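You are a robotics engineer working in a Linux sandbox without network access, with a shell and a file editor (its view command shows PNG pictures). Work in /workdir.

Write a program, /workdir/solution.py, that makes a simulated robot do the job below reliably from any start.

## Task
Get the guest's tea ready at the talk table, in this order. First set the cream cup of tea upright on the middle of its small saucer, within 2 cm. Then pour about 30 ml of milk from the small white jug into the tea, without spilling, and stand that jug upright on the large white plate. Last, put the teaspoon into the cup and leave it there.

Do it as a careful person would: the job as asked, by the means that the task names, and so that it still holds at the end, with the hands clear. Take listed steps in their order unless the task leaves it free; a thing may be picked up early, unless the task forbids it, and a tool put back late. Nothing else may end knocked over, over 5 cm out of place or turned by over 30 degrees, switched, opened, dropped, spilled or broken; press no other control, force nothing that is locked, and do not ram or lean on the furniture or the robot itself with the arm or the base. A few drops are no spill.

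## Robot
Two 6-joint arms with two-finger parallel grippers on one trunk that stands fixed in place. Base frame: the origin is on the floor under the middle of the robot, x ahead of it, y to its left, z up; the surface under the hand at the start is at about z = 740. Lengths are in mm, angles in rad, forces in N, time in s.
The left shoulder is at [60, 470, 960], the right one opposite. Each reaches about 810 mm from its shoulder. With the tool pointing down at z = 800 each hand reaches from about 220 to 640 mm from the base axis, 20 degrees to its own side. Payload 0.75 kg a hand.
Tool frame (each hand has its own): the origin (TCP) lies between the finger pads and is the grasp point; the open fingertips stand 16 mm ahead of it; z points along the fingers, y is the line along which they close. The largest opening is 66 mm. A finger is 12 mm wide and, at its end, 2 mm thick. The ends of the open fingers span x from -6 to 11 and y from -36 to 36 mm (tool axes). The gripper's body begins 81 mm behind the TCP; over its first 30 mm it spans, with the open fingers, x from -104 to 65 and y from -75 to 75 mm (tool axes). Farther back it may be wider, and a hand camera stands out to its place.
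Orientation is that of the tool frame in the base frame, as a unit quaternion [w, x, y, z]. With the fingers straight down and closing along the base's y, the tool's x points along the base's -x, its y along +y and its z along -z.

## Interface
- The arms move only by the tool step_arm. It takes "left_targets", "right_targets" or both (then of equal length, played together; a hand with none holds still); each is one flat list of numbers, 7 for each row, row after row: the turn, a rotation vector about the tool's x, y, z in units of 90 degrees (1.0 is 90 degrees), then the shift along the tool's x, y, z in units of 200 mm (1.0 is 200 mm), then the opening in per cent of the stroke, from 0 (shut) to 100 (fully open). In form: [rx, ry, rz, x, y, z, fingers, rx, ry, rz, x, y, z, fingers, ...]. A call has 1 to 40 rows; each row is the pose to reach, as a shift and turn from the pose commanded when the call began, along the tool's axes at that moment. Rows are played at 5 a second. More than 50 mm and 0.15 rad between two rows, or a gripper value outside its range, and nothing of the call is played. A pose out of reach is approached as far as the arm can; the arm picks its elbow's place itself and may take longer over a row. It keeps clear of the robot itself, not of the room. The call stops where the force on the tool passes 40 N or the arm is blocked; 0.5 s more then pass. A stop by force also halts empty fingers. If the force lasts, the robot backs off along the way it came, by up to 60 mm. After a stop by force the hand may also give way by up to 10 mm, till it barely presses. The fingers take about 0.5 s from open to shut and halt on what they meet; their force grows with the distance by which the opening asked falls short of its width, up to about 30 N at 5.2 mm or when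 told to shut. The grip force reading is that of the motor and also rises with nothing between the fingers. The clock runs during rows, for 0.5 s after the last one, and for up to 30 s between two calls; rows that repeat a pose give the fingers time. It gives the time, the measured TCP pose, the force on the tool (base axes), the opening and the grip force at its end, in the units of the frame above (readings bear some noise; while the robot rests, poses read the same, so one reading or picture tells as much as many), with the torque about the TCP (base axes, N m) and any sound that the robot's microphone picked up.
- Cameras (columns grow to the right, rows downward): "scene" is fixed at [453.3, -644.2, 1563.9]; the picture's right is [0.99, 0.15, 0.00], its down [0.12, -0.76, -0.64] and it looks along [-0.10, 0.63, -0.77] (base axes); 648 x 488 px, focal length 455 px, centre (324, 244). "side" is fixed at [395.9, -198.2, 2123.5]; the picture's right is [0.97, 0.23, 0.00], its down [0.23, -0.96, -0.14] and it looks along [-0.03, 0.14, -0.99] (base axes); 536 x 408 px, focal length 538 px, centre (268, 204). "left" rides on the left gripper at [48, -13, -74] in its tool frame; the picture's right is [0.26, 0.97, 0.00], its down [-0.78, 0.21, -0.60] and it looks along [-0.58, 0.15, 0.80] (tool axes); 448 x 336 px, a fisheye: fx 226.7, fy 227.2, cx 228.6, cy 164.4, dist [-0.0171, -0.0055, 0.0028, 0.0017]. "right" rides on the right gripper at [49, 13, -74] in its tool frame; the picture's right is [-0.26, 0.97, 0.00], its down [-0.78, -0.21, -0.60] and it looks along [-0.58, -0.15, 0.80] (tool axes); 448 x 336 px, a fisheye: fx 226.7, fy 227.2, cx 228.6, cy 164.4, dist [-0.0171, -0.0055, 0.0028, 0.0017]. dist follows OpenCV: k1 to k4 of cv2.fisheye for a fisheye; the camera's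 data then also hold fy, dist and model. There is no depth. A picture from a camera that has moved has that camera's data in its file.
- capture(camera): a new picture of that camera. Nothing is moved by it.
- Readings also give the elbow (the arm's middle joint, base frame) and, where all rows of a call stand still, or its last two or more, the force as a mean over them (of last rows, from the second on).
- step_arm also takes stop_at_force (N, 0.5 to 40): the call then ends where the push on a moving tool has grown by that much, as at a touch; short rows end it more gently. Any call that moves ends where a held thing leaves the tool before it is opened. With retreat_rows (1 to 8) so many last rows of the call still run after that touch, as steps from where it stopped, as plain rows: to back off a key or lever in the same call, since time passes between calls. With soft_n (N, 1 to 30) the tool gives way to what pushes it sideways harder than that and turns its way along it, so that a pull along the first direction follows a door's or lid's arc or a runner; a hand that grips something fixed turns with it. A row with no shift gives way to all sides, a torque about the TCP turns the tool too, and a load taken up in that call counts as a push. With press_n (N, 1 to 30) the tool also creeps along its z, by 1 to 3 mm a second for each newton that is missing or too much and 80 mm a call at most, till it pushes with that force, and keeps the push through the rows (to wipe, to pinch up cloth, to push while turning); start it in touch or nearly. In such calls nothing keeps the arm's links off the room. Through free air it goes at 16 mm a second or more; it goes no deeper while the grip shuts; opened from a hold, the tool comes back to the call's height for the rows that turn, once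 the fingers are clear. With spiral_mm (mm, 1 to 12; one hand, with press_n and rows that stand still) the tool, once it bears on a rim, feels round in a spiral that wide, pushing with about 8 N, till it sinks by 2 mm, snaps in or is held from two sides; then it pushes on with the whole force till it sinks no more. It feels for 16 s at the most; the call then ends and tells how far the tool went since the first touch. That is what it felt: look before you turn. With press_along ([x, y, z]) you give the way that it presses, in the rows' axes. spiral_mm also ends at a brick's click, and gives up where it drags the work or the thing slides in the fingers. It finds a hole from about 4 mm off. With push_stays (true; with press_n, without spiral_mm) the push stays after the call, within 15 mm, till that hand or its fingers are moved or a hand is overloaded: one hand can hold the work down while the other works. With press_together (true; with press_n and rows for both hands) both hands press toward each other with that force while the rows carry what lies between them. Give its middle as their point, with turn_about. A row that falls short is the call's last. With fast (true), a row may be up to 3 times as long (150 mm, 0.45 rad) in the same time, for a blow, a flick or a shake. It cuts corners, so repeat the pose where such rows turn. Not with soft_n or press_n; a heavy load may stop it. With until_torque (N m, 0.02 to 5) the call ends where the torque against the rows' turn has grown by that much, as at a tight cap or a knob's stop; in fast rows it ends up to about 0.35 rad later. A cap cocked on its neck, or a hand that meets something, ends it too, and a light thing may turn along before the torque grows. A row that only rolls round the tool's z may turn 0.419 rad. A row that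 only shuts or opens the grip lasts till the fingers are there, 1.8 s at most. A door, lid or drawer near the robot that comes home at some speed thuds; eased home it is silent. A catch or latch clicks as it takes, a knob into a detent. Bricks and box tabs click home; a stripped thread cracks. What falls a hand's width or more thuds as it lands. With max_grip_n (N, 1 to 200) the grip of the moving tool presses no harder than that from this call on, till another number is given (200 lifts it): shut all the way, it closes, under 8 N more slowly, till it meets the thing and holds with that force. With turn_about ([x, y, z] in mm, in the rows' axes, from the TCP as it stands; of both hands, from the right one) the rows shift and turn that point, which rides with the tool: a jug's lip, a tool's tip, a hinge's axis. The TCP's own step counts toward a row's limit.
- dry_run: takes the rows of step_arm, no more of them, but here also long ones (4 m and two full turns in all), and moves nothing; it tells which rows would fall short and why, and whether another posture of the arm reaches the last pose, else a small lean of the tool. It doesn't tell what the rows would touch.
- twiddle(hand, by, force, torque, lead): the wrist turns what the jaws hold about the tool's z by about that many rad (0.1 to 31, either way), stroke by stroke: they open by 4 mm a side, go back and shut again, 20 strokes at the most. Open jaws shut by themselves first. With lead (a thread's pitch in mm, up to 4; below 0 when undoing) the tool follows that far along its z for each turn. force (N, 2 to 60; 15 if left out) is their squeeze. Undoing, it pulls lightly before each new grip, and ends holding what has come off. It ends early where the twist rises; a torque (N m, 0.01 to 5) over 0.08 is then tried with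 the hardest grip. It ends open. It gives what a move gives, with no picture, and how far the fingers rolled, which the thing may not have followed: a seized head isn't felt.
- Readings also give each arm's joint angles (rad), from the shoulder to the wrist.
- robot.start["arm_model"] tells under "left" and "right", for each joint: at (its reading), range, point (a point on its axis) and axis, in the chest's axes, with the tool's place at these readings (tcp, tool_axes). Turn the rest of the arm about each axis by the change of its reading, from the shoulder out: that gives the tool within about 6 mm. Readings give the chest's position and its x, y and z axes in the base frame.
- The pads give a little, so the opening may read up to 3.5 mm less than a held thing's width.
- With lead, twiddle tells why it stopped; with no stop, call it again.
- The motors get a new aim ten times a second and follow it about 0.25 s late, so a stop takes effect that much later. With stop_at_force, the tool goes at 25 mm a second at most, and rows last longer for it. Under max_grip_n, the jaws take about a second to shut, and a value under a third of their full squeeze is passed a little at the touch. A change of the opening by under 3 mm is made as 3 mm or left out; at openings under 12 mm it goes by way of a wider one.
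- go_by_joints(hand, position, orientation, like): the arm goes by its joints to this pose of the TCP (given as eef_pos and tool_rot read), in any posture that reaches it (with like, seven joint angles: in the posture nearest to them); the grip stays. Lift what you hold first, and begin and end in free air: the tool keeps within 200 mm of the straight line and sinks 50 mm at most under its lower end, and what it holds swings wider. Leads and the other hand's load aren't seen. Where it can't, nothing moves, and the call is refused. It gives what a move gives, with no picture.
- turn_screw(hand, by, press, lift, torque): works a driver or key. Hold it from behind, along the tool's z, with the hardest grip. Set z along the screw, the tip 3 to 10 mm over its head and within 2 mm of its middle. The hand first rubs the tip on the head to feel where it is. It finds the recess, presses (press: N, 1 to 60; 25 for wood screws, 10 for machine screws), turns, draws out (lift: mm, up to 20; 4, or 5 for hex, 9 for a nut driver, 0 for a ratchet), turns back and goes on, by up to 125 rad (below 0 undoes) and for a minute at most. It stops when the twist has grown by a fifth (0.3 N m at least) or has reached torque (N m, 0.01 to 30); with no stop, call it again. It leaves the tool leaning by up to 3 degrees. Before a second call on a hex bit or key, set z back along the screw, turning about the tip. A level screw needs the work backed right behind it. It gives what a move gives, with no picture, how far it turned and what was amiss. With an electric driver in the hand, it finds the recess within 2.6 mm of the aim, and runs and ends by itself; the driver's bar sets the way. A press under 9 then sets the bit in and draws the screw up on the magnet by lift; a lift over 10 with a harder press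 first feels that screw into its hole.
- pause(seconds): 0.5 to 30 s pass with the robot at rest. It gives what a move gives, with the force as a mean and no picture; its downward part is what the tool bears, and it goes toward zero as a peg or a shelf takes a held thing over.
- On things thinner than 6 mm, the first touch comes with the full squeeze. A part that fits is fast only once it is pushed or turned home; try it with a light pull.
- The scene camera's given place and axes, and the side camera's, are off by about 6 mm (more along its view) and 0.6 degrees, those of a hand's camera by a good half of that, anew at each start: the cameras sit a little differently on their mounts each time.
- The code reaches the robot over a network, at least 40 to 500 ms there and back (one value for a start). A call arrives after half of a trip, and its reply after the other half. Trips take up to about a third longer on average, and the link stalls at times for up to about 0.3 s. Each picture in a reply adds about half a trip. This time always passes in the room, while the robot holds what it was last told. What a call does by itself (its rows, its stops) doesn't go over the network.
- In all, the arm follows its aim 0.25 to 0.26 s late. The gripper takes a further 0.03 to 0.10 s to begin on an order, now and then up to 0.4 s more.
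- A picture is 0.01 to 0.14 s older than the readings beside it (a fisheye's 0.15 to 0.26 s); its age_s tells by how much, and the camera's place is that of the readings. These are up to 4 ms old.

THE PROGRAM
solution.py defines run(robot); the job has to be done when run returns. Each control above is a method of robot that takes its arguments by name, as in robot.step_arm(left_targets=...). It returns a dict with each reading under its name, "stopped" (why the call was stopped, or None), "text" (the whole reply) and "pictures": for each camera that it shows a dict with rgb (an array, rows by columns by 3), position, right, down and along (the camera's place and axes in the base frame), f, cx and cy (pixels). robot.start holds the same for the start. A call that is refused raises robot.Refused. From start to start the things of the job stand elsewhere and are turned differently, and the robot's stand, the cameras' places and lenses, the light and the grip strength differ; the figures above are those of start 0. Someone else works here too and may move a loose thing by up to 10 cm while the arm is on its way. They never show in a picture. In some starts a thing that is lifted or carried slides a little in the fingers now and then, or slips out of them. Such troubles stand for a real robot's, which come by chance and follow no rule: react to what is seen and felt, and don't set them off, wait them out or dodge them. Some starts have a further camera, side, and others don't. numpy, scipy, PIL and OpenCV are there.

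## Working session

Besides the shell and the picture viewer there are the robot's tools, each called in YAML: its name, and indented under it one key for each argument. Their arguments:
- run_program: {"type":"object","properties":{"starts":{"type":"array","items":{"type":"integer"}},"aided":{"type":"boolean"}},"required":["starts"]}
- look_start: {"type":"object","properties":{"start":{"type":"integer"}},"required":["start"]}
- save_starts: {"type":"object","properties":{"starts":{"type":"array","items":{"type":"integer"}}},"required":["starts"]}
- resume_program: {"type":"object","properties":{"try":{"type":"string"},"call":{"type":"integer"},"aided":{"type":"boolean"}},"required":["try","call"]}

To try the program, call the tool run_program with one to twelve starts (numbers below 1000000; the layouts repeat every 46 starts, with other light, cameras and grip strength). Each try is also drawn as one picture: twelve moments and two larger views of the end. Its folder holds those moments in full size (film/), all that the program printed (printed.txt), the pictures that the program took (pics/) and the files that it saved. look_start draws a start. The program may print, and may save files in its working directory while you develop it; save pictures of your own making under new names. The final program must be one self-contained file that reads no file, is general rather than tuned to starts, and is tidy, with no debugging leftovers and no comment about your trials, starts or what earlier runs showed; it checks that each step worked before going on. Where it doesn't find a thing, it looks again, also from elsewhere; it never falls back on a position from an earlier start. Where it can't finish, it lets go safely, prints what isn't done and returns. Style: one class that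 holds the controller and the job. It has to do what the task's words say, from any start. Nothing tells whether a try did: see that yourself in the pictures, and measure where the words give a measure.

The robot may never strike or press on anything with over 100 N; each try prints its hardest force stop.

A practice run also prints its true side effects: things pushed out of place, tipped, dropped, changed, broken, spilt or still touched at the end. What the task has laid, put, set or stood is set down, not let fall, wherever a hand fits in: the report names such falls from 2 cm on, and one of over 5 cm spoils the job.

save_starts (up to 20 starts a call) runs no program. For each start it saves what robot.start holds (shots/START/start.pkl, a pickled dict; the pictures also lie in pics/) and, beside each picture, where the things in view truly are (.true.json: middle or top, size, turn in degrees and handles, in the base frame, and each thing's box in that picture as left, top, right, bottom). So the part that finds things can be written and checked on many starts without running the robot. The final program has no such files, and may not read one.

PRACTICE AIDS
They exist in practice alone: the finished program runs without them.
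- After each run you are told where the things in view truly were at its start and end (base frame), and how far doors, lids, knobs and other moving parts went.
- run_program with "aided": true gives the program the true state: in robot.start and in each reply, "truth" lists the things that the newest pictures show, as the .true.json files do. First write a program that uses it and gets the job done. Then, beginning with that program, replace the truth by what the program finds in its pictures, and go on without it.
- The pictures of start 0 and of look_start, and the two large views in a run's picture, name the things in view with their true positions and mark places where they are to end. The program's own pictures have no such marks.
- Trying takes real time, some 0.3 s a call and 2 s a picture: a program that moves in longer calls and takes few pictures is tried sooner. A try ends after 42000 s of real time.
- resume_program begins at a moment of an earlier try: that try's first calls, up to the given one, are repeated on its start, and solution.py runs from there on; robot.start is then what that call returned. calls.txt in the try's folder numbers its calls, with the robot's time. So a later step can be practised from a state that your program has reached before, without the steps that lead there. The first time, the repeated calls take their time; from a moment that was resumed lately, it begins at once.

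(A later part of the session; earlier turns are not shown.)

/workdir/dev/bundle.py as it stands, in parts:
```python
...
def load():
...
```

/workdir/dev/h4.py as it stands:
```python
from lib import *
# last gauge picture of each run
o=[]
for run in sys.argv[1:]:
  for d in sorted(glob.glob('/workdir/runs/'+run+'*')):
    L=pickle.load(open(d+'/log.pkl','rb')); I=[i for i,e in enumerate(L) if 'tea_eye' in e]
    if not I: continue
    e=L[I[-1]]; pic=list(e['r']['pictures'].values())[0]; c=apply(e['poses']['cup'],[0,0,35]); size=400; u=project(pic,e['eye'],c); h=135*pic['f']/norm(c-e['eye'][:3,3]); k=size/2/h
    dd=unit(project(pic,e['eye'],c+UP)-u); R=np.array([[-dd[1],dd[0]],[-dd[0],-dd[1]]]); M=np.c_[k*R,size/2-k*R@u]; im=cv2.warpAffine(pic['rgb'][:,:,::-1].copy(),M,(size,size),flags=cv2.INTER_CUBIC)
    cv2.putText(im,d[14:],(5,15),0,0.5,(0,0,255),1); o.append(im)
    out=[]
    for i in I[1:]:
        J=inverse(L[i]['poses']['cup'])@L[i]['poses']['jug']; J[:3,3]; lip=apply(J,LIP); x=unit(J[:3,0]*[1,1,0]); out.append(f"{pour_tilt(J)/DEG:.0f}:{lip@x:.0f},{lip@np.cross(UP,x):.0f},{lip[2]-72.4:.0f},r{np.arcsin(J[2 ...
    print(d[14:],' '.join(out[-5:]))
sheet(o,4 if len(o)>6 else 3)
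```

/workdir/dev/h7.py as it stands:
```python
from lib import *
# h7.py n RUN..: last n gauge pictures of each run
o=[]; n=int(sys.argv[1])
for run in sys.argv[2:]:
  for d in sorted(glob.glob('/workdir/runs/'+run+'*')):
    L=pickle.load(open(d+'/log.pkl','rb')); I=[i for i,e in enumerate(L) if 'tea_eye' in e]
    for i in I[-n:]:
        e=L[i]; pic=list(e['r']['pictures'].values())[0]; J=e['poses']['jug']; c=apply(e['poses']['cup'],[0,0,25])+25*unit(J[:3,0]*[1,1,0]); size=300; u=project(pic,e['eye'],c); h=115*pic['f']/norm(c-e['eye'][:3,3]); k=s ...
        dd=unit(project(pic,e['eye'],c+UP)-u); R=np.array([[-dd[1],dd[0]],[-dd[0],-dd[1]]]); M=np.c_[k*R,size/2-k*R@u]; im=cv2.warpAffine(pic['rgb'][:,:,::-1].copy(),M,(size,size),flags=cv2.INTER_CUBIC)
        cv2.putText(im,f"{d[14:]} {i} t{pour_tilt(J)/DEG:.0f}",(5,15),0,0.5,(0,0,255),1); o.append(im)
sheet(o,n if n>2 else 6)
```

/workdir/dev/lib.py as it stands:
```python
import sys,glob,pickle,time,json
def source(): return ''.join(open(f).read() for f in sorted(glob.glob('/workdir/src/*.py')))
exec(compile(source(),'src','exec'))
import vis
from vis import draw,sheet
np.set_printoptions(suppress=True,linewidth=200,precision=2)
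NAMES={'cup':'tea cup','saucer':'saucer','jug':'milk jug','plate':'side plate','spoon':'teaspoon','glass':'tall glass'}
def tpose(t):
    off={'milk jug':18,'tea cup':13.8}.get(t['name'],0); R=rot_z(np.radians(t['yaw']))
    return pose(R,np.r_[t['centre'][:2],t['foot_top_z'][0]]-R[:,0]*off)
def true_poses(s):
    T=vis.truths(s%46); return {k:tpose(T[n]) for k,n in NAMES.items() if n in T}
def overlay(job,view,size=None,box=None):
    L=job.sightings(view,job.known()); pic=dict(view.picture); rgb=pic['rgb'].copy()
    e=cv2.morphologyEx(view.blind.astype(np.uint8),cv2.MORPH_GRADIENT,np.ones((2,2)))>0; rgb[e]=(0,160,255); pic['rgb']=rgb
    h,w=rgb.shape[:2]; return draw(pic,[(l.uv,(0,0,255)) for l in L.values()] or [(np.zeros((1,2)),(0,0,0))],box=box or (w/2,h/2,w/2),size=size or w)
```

View /workdir/dev/v.png

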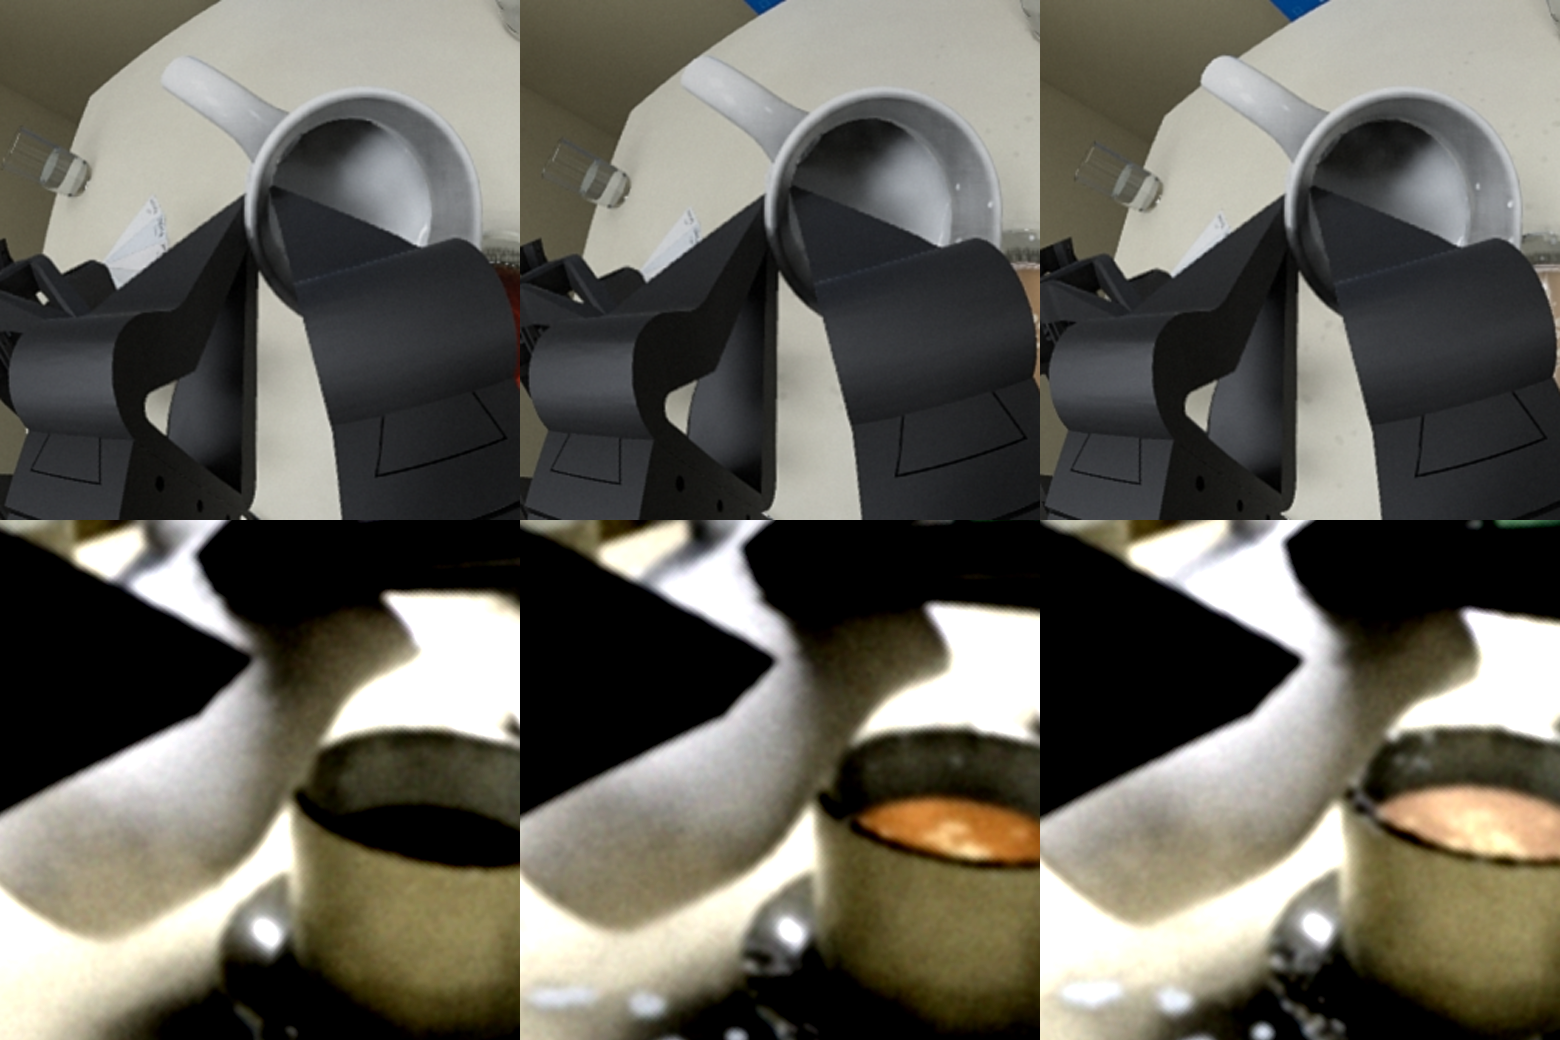

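```bash
cd /workdir/dev; export OMP_NUM_THREADS=1; sed -i "s#glob.glob('/workdir/runs/'+run+'\*')#glob.glob('/workdir/runs/'+run+'*'*('_' not in run))#" h7.py h4.py; python h7.py 5 021_start1 021_start20 021_start34 021_start9 2>&1 | tail -3
```

```text
(no output)
```

View /workdir/dev/v.png

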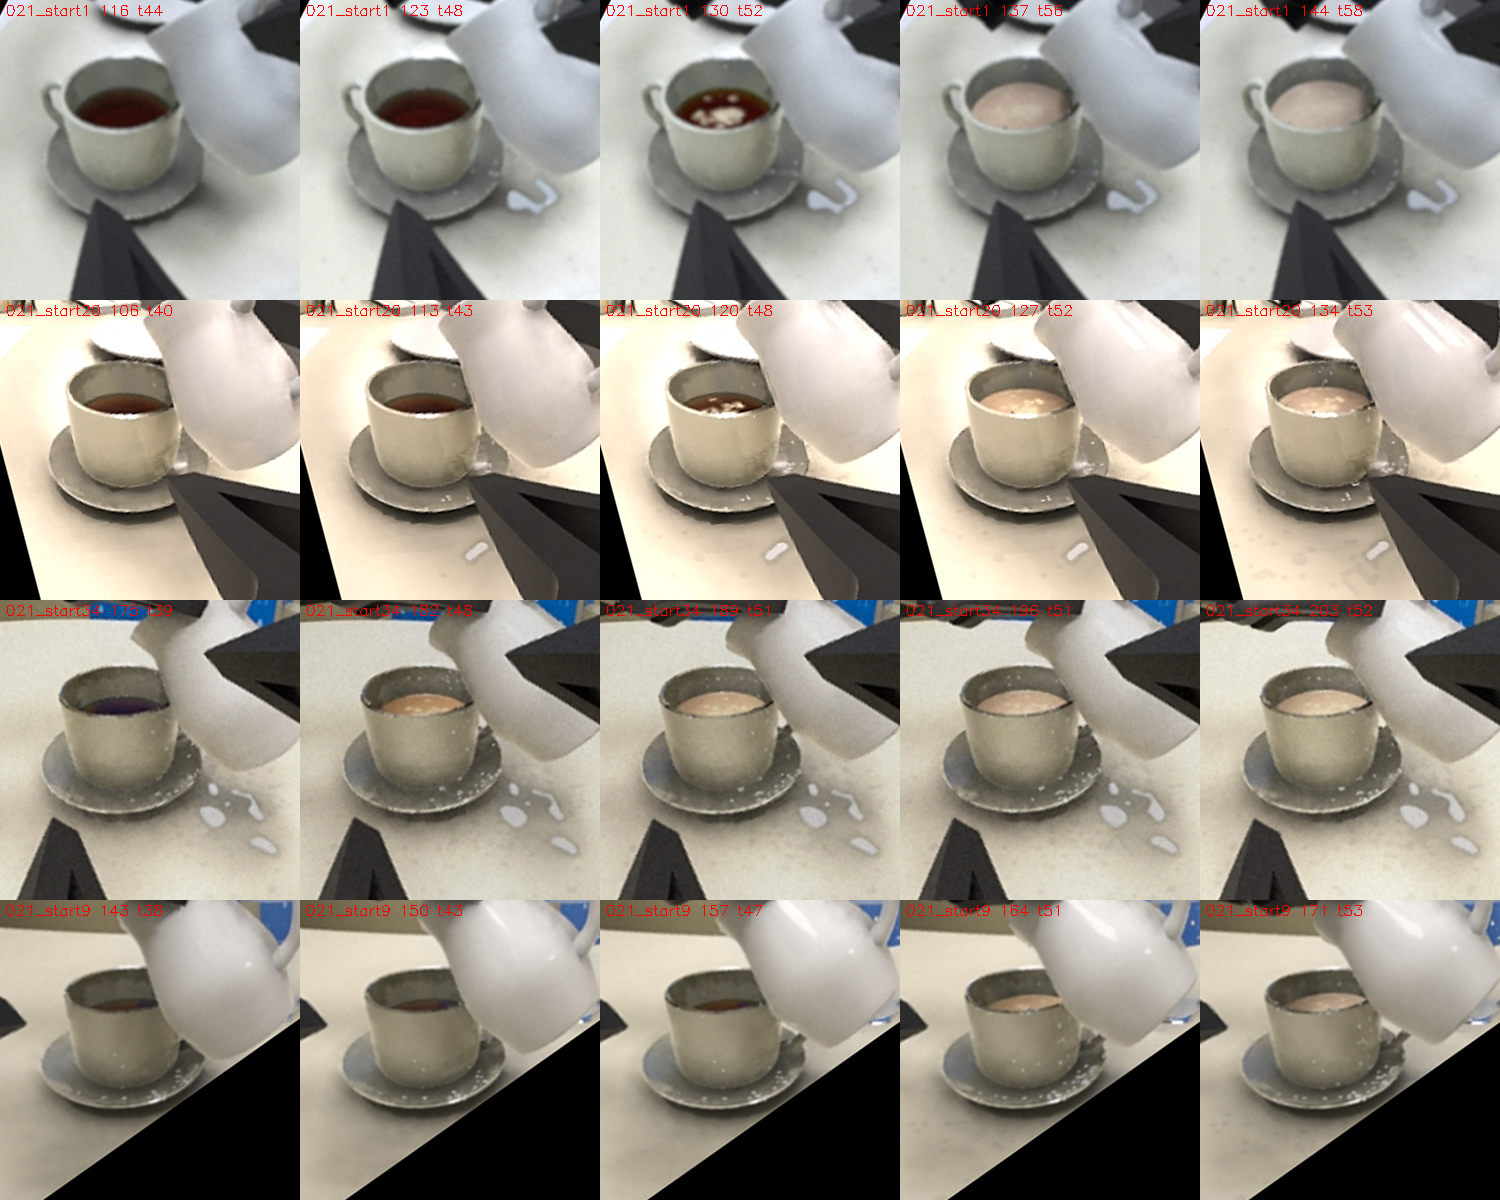

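```bash
cd /workdir/dev; export OMP_NUM_THREADS=1; sed -i 's/for i in I\[-n:\]:/for i in (I[-n:] if n>0 else I[:-n]):/; s/sheet(o,n if n>2 else 6)/sheet(o,abs(n) if abs(n)>2 else 6)/' h7.py; python h7.py -5 021_start34 021_start9 021_start7 2>&1 | tail -3; cat > h8.py <<'E'
from lib import *
for run in sys.argv[1:]:
    L=pickle.load(open(f'/workdir/runs/{run}/log.pkl','rb')); I=[i for i,e in enumerate(L) if 'tea_eye' in e]; out=[]
    for i in range(I[0]-6,I[-1]+1):
        e=L[i]; r=e['r']
        if i in I: out.append(f'[{i}]')
        if e['call']!='step_arm': continue
        t=[t for t in r['truth'] if t['name']=='milk jug']
        if t: out.append(f"{t[0]['tilt']}")
    print(run,' '.join(out))
E
python h8.py 021_start34 021_start9 021_start7 021_start1 021_start20 021_start16 019_start4 014_start12
```

```text
021_start34 34 34 34 [154] 41 34 [161] 46 39 [168] 47 40 [175] 55 48 [182] 58 51 [189] 59 51 [196] 59 52 [203]
021_start9 34 34 34 [129] 40 33 [136] 45 37 [143] 49 42 [150] 53 46 [157] 57 50 [164] 59 52 [171]
021_start7 34 34 34 [218] 35 35 36 37 40 41 35 34 34 [232] 45 38 [239] 51 43 [246] 55 48 [253] 59 52 [260] 63 56 [267] 61 62 64 57 [276]
021_start1 35 35 35 [91] 41 35 35 35 [100] 35 36 46 39 [109] 50 44 [116] 55 48 [123] 59 52 [130] 64 57 [137] 65 58 [144]
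021_start20 34 34 34 [91] 41 33 [98] 39 46 39 [106] 50 43 [113] 54 47 [120] 58 51 [127] 59 52 [134]
021_start16 33 33 33 [121] 37 41 34 [129] 39 46 39 [137] 44 51 43 [145] 48 55 48 [153] 57 51 [160] 59 52 [167]
019_start4 34 34 34 [187] 38 [190] 42 [193] 45 [196] 48 [199] 52 [202] 56 [205] 60 [208] 63 [211] 34 [214]
014_start12 33 33 33 [145] 37 [148] 41 [151] 45 [154] 49 [157] 52 [160] 57 [163] 59 [166] 35 [169]
```

View /workdir/dev/v.png

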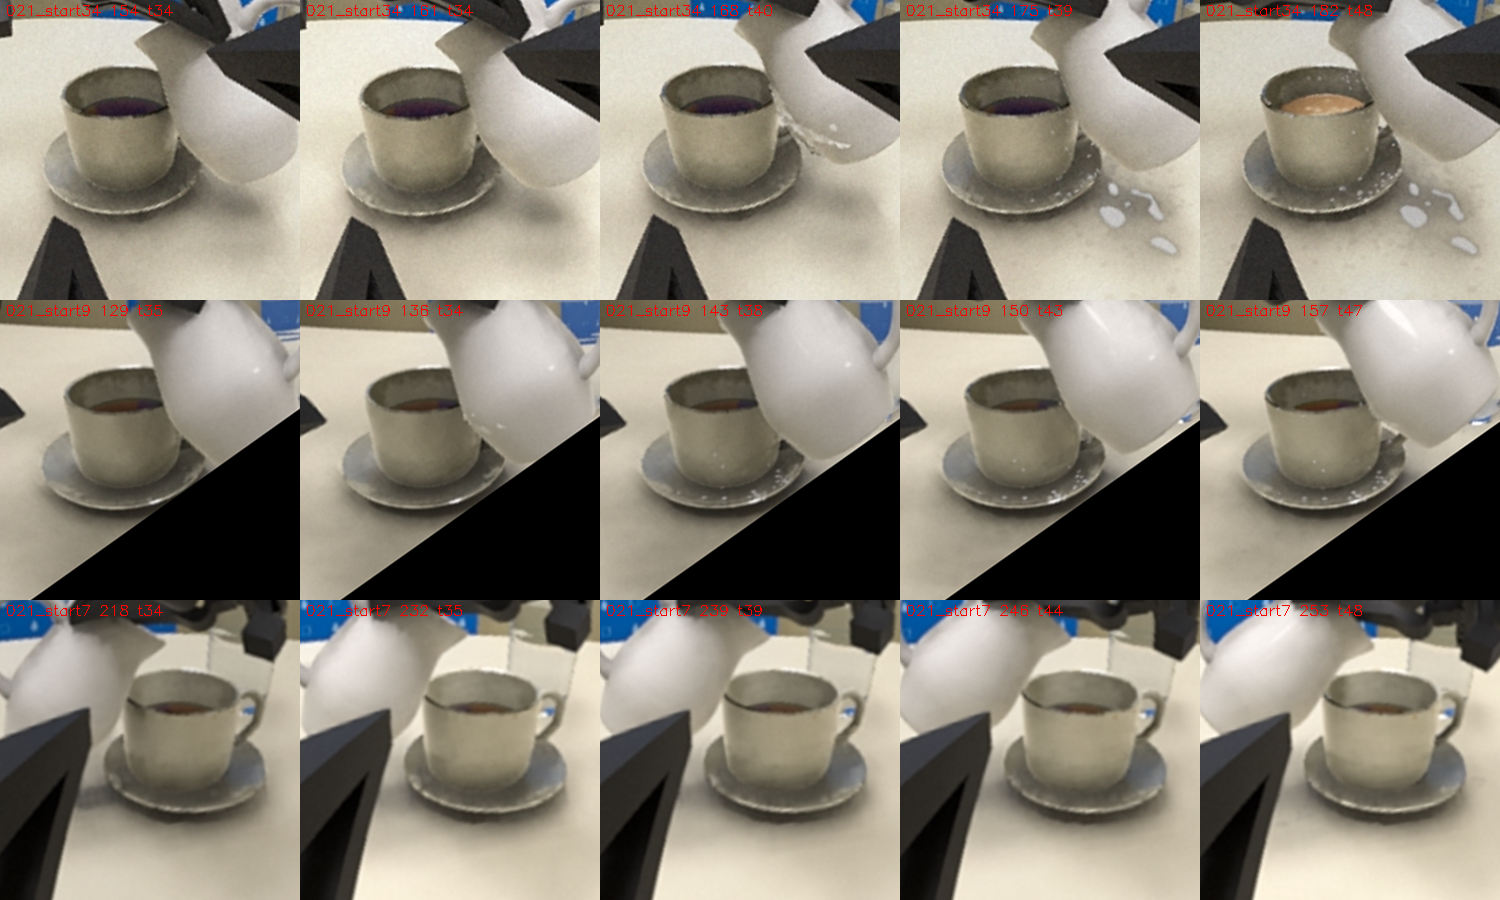

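```bash
cd /workdir; wc -l src/*.py; ls; ls runs 2>/dev/null | tail -20
```

```text
  121 src/a_geom.py
  180 src/b_vision.py
  102 src/c_shapes.py
  194 src/d_arm.py
  106 src/d_grips.py
  327 src/e_estimate.py
  115 src/e_find.py
  183 src/f_motion.py
  157 src/g_plan.py
  273 src/h_job.py
 1758 total
__pycache__
dev
old
pics
runs
shots
solution.py
src
start0
013_start0
013_start3
014_start12
014_start4
015_start12
016_start12
017_start4
017_start7
018_start4
019_start4
019_start7
020_start4
021_start1
021_start16
021_start20
021_start34
021_start7
021_start9
022_start16
023_start16
```

```bash
cd /workdir; cat src/h_job.py
```

```text
    # ------------------------------------------------------------ taking and setting down

    def gripping(self, name):
        low, high = GRASPS[name].widths
        return low <= self.width(self.holder(name)) <= high

    def firm(self, name):
        """Whether the fingertips still reach well down a held vessel's wall."""
        return apply(inverse(self.value[name]), PAD)[2] < GRASPS[name].brink

    def check_hold(self, name):
        """Look at a held thing, so that its place in the fingers is known again."""
        self.look(self.holder(name))
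        if not self.gripping(name):
            raise Hitch(f"the {name} left the fingers")

    def pick(self, name, plan):
        hand, planned = plan.hand, self.where(name)

        def above(height):
            return lifted(self.where(name), height) @ plan.grasp

        self.park(other_than(hand))
        self.travel(hand, above(HOVER), within=6)
        for height, pace in ((LIFT, 10), (0, 6)):
            if not self.confirm(name, hand, *self.fixed) or self.moved(name, planned) > NEAR:
                raise Hitch(f"the {name} is not where it was seen")
            if height:
                self.set_grip(hand, GRASPS[name].opening)
            self.straight(hand, above(height), pace=pace, within=1.5)
        self.look(hand)
        self.settle(hand, above(0), 2.0)
        self.set_grip(hand, 0)
        self.assume(name, inverse(self.where(hand)) @ self.where(name), spread(1, 1), hand)
        if not self.gripping(name):
            raise Hitch(f"the fingers missed the {name}")
        self.arms[hand].load = GRASPS[name].mass
        self.straight(hand, lifted(self.where(hand), LIFT), pace=6, within=6)
        self.check_hold(name)

    def move_held(self, name, place, **options):
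        self.straight(self.holder(name), place @ inverse(self.value[name]), **options)

    def carry(self, name, way):
        """Follow the way leg by leg; False where the thing shifts in the fingers before the last."""
        hand, grip = self.holder(name), self.value[name]
        run = np.r_[0, np.cumsum(stride(hand, way.path) + 1e-6)]
        for leg in pairwise(np.linspace(0, run[-1], int(run[-1] / 190) + 2)):
            if leg[0] and (not self.firm(name) or norm((self.value[name] - grip)[:3, 3]) > 10):
                return False
            self.follow(hand, resampled(way.path, run, np.linspace(*leg, 16)), pace=14, within=12)
            self.check_hold(name)
        return True

    def let_go(self, name, place, deviation):
        """Open the fingers and draw them back from a thing that now rests near place."""
        hand = self.holder(name)
        self.assume(name, place, deviation)
        self.arms[hand].load = 0.0
        self.set_grip(hand, GRASPS[name].opening)
        self.withdraw(hand)

    def upright(self, name, z):
        T = self.where(name)
        return pose(rot_z(heading(T[:3, 0])), [*T[:2, 3], z])

    def set_down(self, name, place):
        hand = self.holder(name)
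        self.move_held(name, lifted(place, 8), pace=6, within=2.5)
        self.check_hold(name)
        for depth in (1.5, 4, 7):
            self.move_held(name, lifted(place, -depth), pace=4, within=None)
            self.check_hold(name)
            if self.where(name)[2, 3] < place[2, 3] + 2.5:
                break
        self.let_go(name, self.upright(name, place[2, 3]), spread([1, 1, 5], [4, 4, 1]))
        self.look(hand)
        self.park(hand)

    def put_aside(self, name):
        """Stand a held thing on the table right below, or else on the nearest free patch."""
        here, below = self.where(name), self.upright(name, TABLE)
        far, azimuth = grid([20, 40, 65, 90, 120, 160, 210], np.arange(12) * 30 * DEG)
        around = shifted(below, far[:, None] * level(azimuth))
        clear = (np.clip(around[:, :2, 3], *CLEAR_AREA) == around[:, :2, 3]).all(1)
        for place in [below, *around[clear]]:
            steps = lifted(place, [np.clip(here[2, 3] - TABLE, 8, LIFT), 0])
            way = self.way_to(name, here, goal_at(None, steps[None], ON_TABLE.touching))
            if way:
                if place is not below:
                    self.follow(self.holder(name), way.path, pace=10, within=12)
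                return self.set_down(name, place)
        raise Hitch(f"there is no room to put the {name} down")

    def bring(self, name, goal, *later):
        """Get the thing to the goal's first step, if need be by way of stops on the table."""
        self.seek(goal.on)
        for _ in range(16):
            if self.holder(name) and not self.firm(name):
                self.put_aside(name)
            if not self.holder(name):
                self.seek(goal.on)
                self.seek(name)
                plans = [self.plan(name, goal, *later), later and self.plan(name, goal)]
                self.pick(name, self.or_relay(name, goal, safest(plans, 2)))
                continue
            self.look_around()
            aim = self.where(goal.on)[:3, 3]
            way = self.or_relay(name, goal, self.way_to(name, self.where(name), goal))
            if not self.carry(name, way):
                continue
            if way.goal is not goal:
                self.set_down(name, way.steps[-1])
                continue
            self.seek(goal.on, self.holder(name))
            shift = self.where(goal.on)[:3, 3] - aim
            if norm(shift) < NEAR:
                return shifted(way.steps, shift)
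        raise Hitch(f"the {name} did not get to the {goal.on}")

    # ------------------------------------------------------------ the job

    def seated(self, name):
        seat = self.steps_of(SEATS[name])[0, -1]
        return not self.holder(name) and norm((self.where(name) - seat)[:3, 3]) < 12

    def seat(self, name):
        """Stand the cup on the middle of the saucer, or the jug on the plate."""
        goal = SEATS[name]
        if name not in self.value or goal.on not in self.value or not self.seated(name):
            self.set_down(name, self.bring(name, goal)[-1])
        self.seek(name)
        self.seek(goal.on)
        if not self.seated(name):
            raise Hitch(f"the {name} is off its {goal.on}")

    def tea_level(self, view, eye):
        """Height of the tea where it meets the far wall, seen from eye in the cup's frame."""
        z = np.arange((self.tea_before or TEA_LEVEL - 2) - 3.5, 62, 0.1)
        around = heading(-eye[:3, 3]) + np.linspace(-54, 54, 55) * DEG
        wall = (TEA_RADIUS * level(around) + z[:, None, None] * UP).reshape(-1, 3)
        uv, to_jug = project(view.picture, eye, wall), inverse(self.where("jug")) @ self.where("cup")
        seen = (in_sight(view, uv) & through_mouth(wall, eye[:3, 3], 4.5)
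                & ~behind(self.shapes["jug"], apply(to_jug, wall), apply(to_jug, eye[:3, 3]), 8))
        colours = sample(blur(view.rgb, 0.5), uv.reshape(len(z), -1, 2))
        colours = np.ma.array(colours, mask=np.repeat(~seen, 3))
        steps = colours[16:] - colours[:-16]
        change = norm(np.ma.median(steps, 1).filled(0)) * (steps[..., 0].count(1) > 10)
        z, peak = z[8:-8], change.argmax()
        if change[peak] < 7:
            raise Hitch("the tea's level cannot be seen")
        weight = np.maximum(change - 0.6 * change[peak], 0) * (np.abs(z - z[peak]) < 2.5)
        return weight @ z / weight.sum()

    def tilt_jug(self, steps, end, pace):
        """Tilt the jug along the pouring steps, from where it truly is."""
        hand, jug = self.holder("jug"), self.where("jug")
        share = np.clip(np.linspace(pour_tilt(jug), end, 12), 0, POUR_TILTS[-1]) / POUR_TILTS[1]
        index = np.minimum(share.astype(int), len(steps) - 2)
        poses = [nudged(steps[i], part * twist_between(steps[i], steps[i + 1]))
                 for i, part in zip(index, share - index)]
        astray = twist_between(poses[0], jug)
        poses = [nudged(T, left * astray) for T, left in zip(poses, np.linspace(1, 0, len(poses)))]
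        self.follow(hand, solve_arm(hand, poses @ inverse(self.value["jug"])), pace=pace, within=9)

    def check_jug(self):
        self.check_hold("jug")
        if not self.firm("jug"):
            raise Hitch("the jug slid in the fingers")

    def pour_watched(self, steps, watcher):
        """Pour in doses; after each, the other hand's camera reads the level of the tea at rest."""
        def measure():
            view = self.look(watcher, after=1.5)
            if view.match.get("cup", 0) < HELD_MATCH:
                raise Hitch("the cup is not to be seen")
            drift = inverse(stated_pose(first.picture)) @ stated_pose(view.picture)
            height = self.tea_level(view, seen_from @ drift)
            self.tea_before = self.tea_before or height
            self.poured = (height - self.tea_before) * ML_PER_MM

        first = self.look(watcher, after=1.5)
        seen_from = inverse(self.where("cup")) @ self.where(f"{watcher} camera")
        self.shapes["cup"] = cup_shape()
        self.deepest -= 2 * DEG
        measure()
        while self.poured < MILK - 3 and self.deepest < POUR_TILTS[-1]:
            self.deepest += np.clip((MILK - self.poured) / ML_PER_RAD, 0.4 * DEG, 4.5 * DEG)
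            self.tilt_jug(steps, self.deepest, 7)
            self.robot.pause(seconds=2)
            self.tilt_jug(steps, self.deepest - 7 * DEG, 7)
            self.check_jug()
            measure()

    def pour_milk(self):
        steps = self.bring("jug", POURING, SEATS["jug"])
        hand, watcher = self.holder("jug"), other_than(self.holder("jug"))
        self.check_jug()
        try:
            self.tilt_jug(steps, DRY_TILT, 12)
            self.check_jug()
            pour = np.nan_to_num(solve_arm(hand, steps @ inverse(self.value["jug"])))
            if not self.go_to_any(watcher, self.tea_viewpoints(watcher, pour)):
                raise Hitch("no camera can watch the tea")
            self.pour_watched(steps, watcher)
        finally:
            if self.gripping("jug"):
                if pour_tilt(self.where("jug")) > DRY_TILT + 4 * DEG:
                    self.tilt_jug(steps, DRY_TILT, 12)
                self.park(watcher)
                self.tilt_jug(steps, 0, 14)
        self.check_hold("jug")
        if self.poured < MILK - 6:
            raise Unfinished(f"only {self.poured:.0f} ml of milk went into the tea")

    def add_spoon(self):
        steps = self.bring("spoon", DIPPING)
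        hand = self.holder("spoon")
        self.move_held("spoon", steps[0], pace=7, within=3)
        self.move_held("spoon", steps[-1], pace=7, within=None)
        if not self.gripping("spoon"):
            raise Hitch("the spoon left the fingers")
        leaning = rot_z(heading(steps[-1, :3, 0])) @ rot_y(52 * DEG)
        tip = apply(steps[-1], SPOON_TIP) + 6 * level(heading(steps[-1, :3, 0])) - 3 * UP
        self.let_go("spoon", pose(leaning, tip - leaning @ SPOON_TIP), spread([20, 20, 20], 8))
        seen = any(self.look(camera).match.get("spoon", 0) > MATCH for camera in (hand, *self.fixed))
        self.park(hand)
        if not seen:
            self.forget("spoon")
            raise Hitch("the spoon is not to be seen in the cup")

    def recover(self):
        """Open a hand that has lost its thing, lift one that has not, and park the free hands."""
        for hand in HANDS:
            for name in self.held_by(hand):
                if not self.gripping(name):
                    self.let_go(name, self.upright(name, TABLE + 2), spread([3, 3, 12], [12, 12, 3]))
                elif self.clearance(hand, self.joints(hand)[None])[0] < 15:
                    self.follow(hand, rising(hand, self.joints(hand), 20), pace=6, within=10)
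            if not self.held_by(hand):
                self.park(hand)

    def attempt(self, step):
        self.dead_ends = 0
        for self.setbacks in range(7):
            try:
                if self.setbacks:
                    self.recover()
                return step()
            except Hitch as hitch:
                reason = hitch
        raise Unfinished(reason)

    def let_go_safely(self):
        self.recover()
        for name in [name for hand in HANDS for name in self.held_by(hand)]:
            self.put_aside(name)

    def run(self):
        steps = {"set the cup on its saucer": lambda: self.seat("cup"),
                 "pour 30 ml of milk into the tea": self.pour_milk,
                 "stand the jug on the plate": lambda: self.seat("jug"),
                 "put the spoon into the cup": self.add_spoon}
        try:
            self.attempt(self.survey)
            for words, step in list(steps.items()):
                self.attempt(step)
                del steps[words]
        except Unfinished as reason:
            with suppress(Unfinished):
                self.attempt(self.let_go_safely)
            print(f"Not done, as {reason}: {'; '.join(steps)}.")
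```

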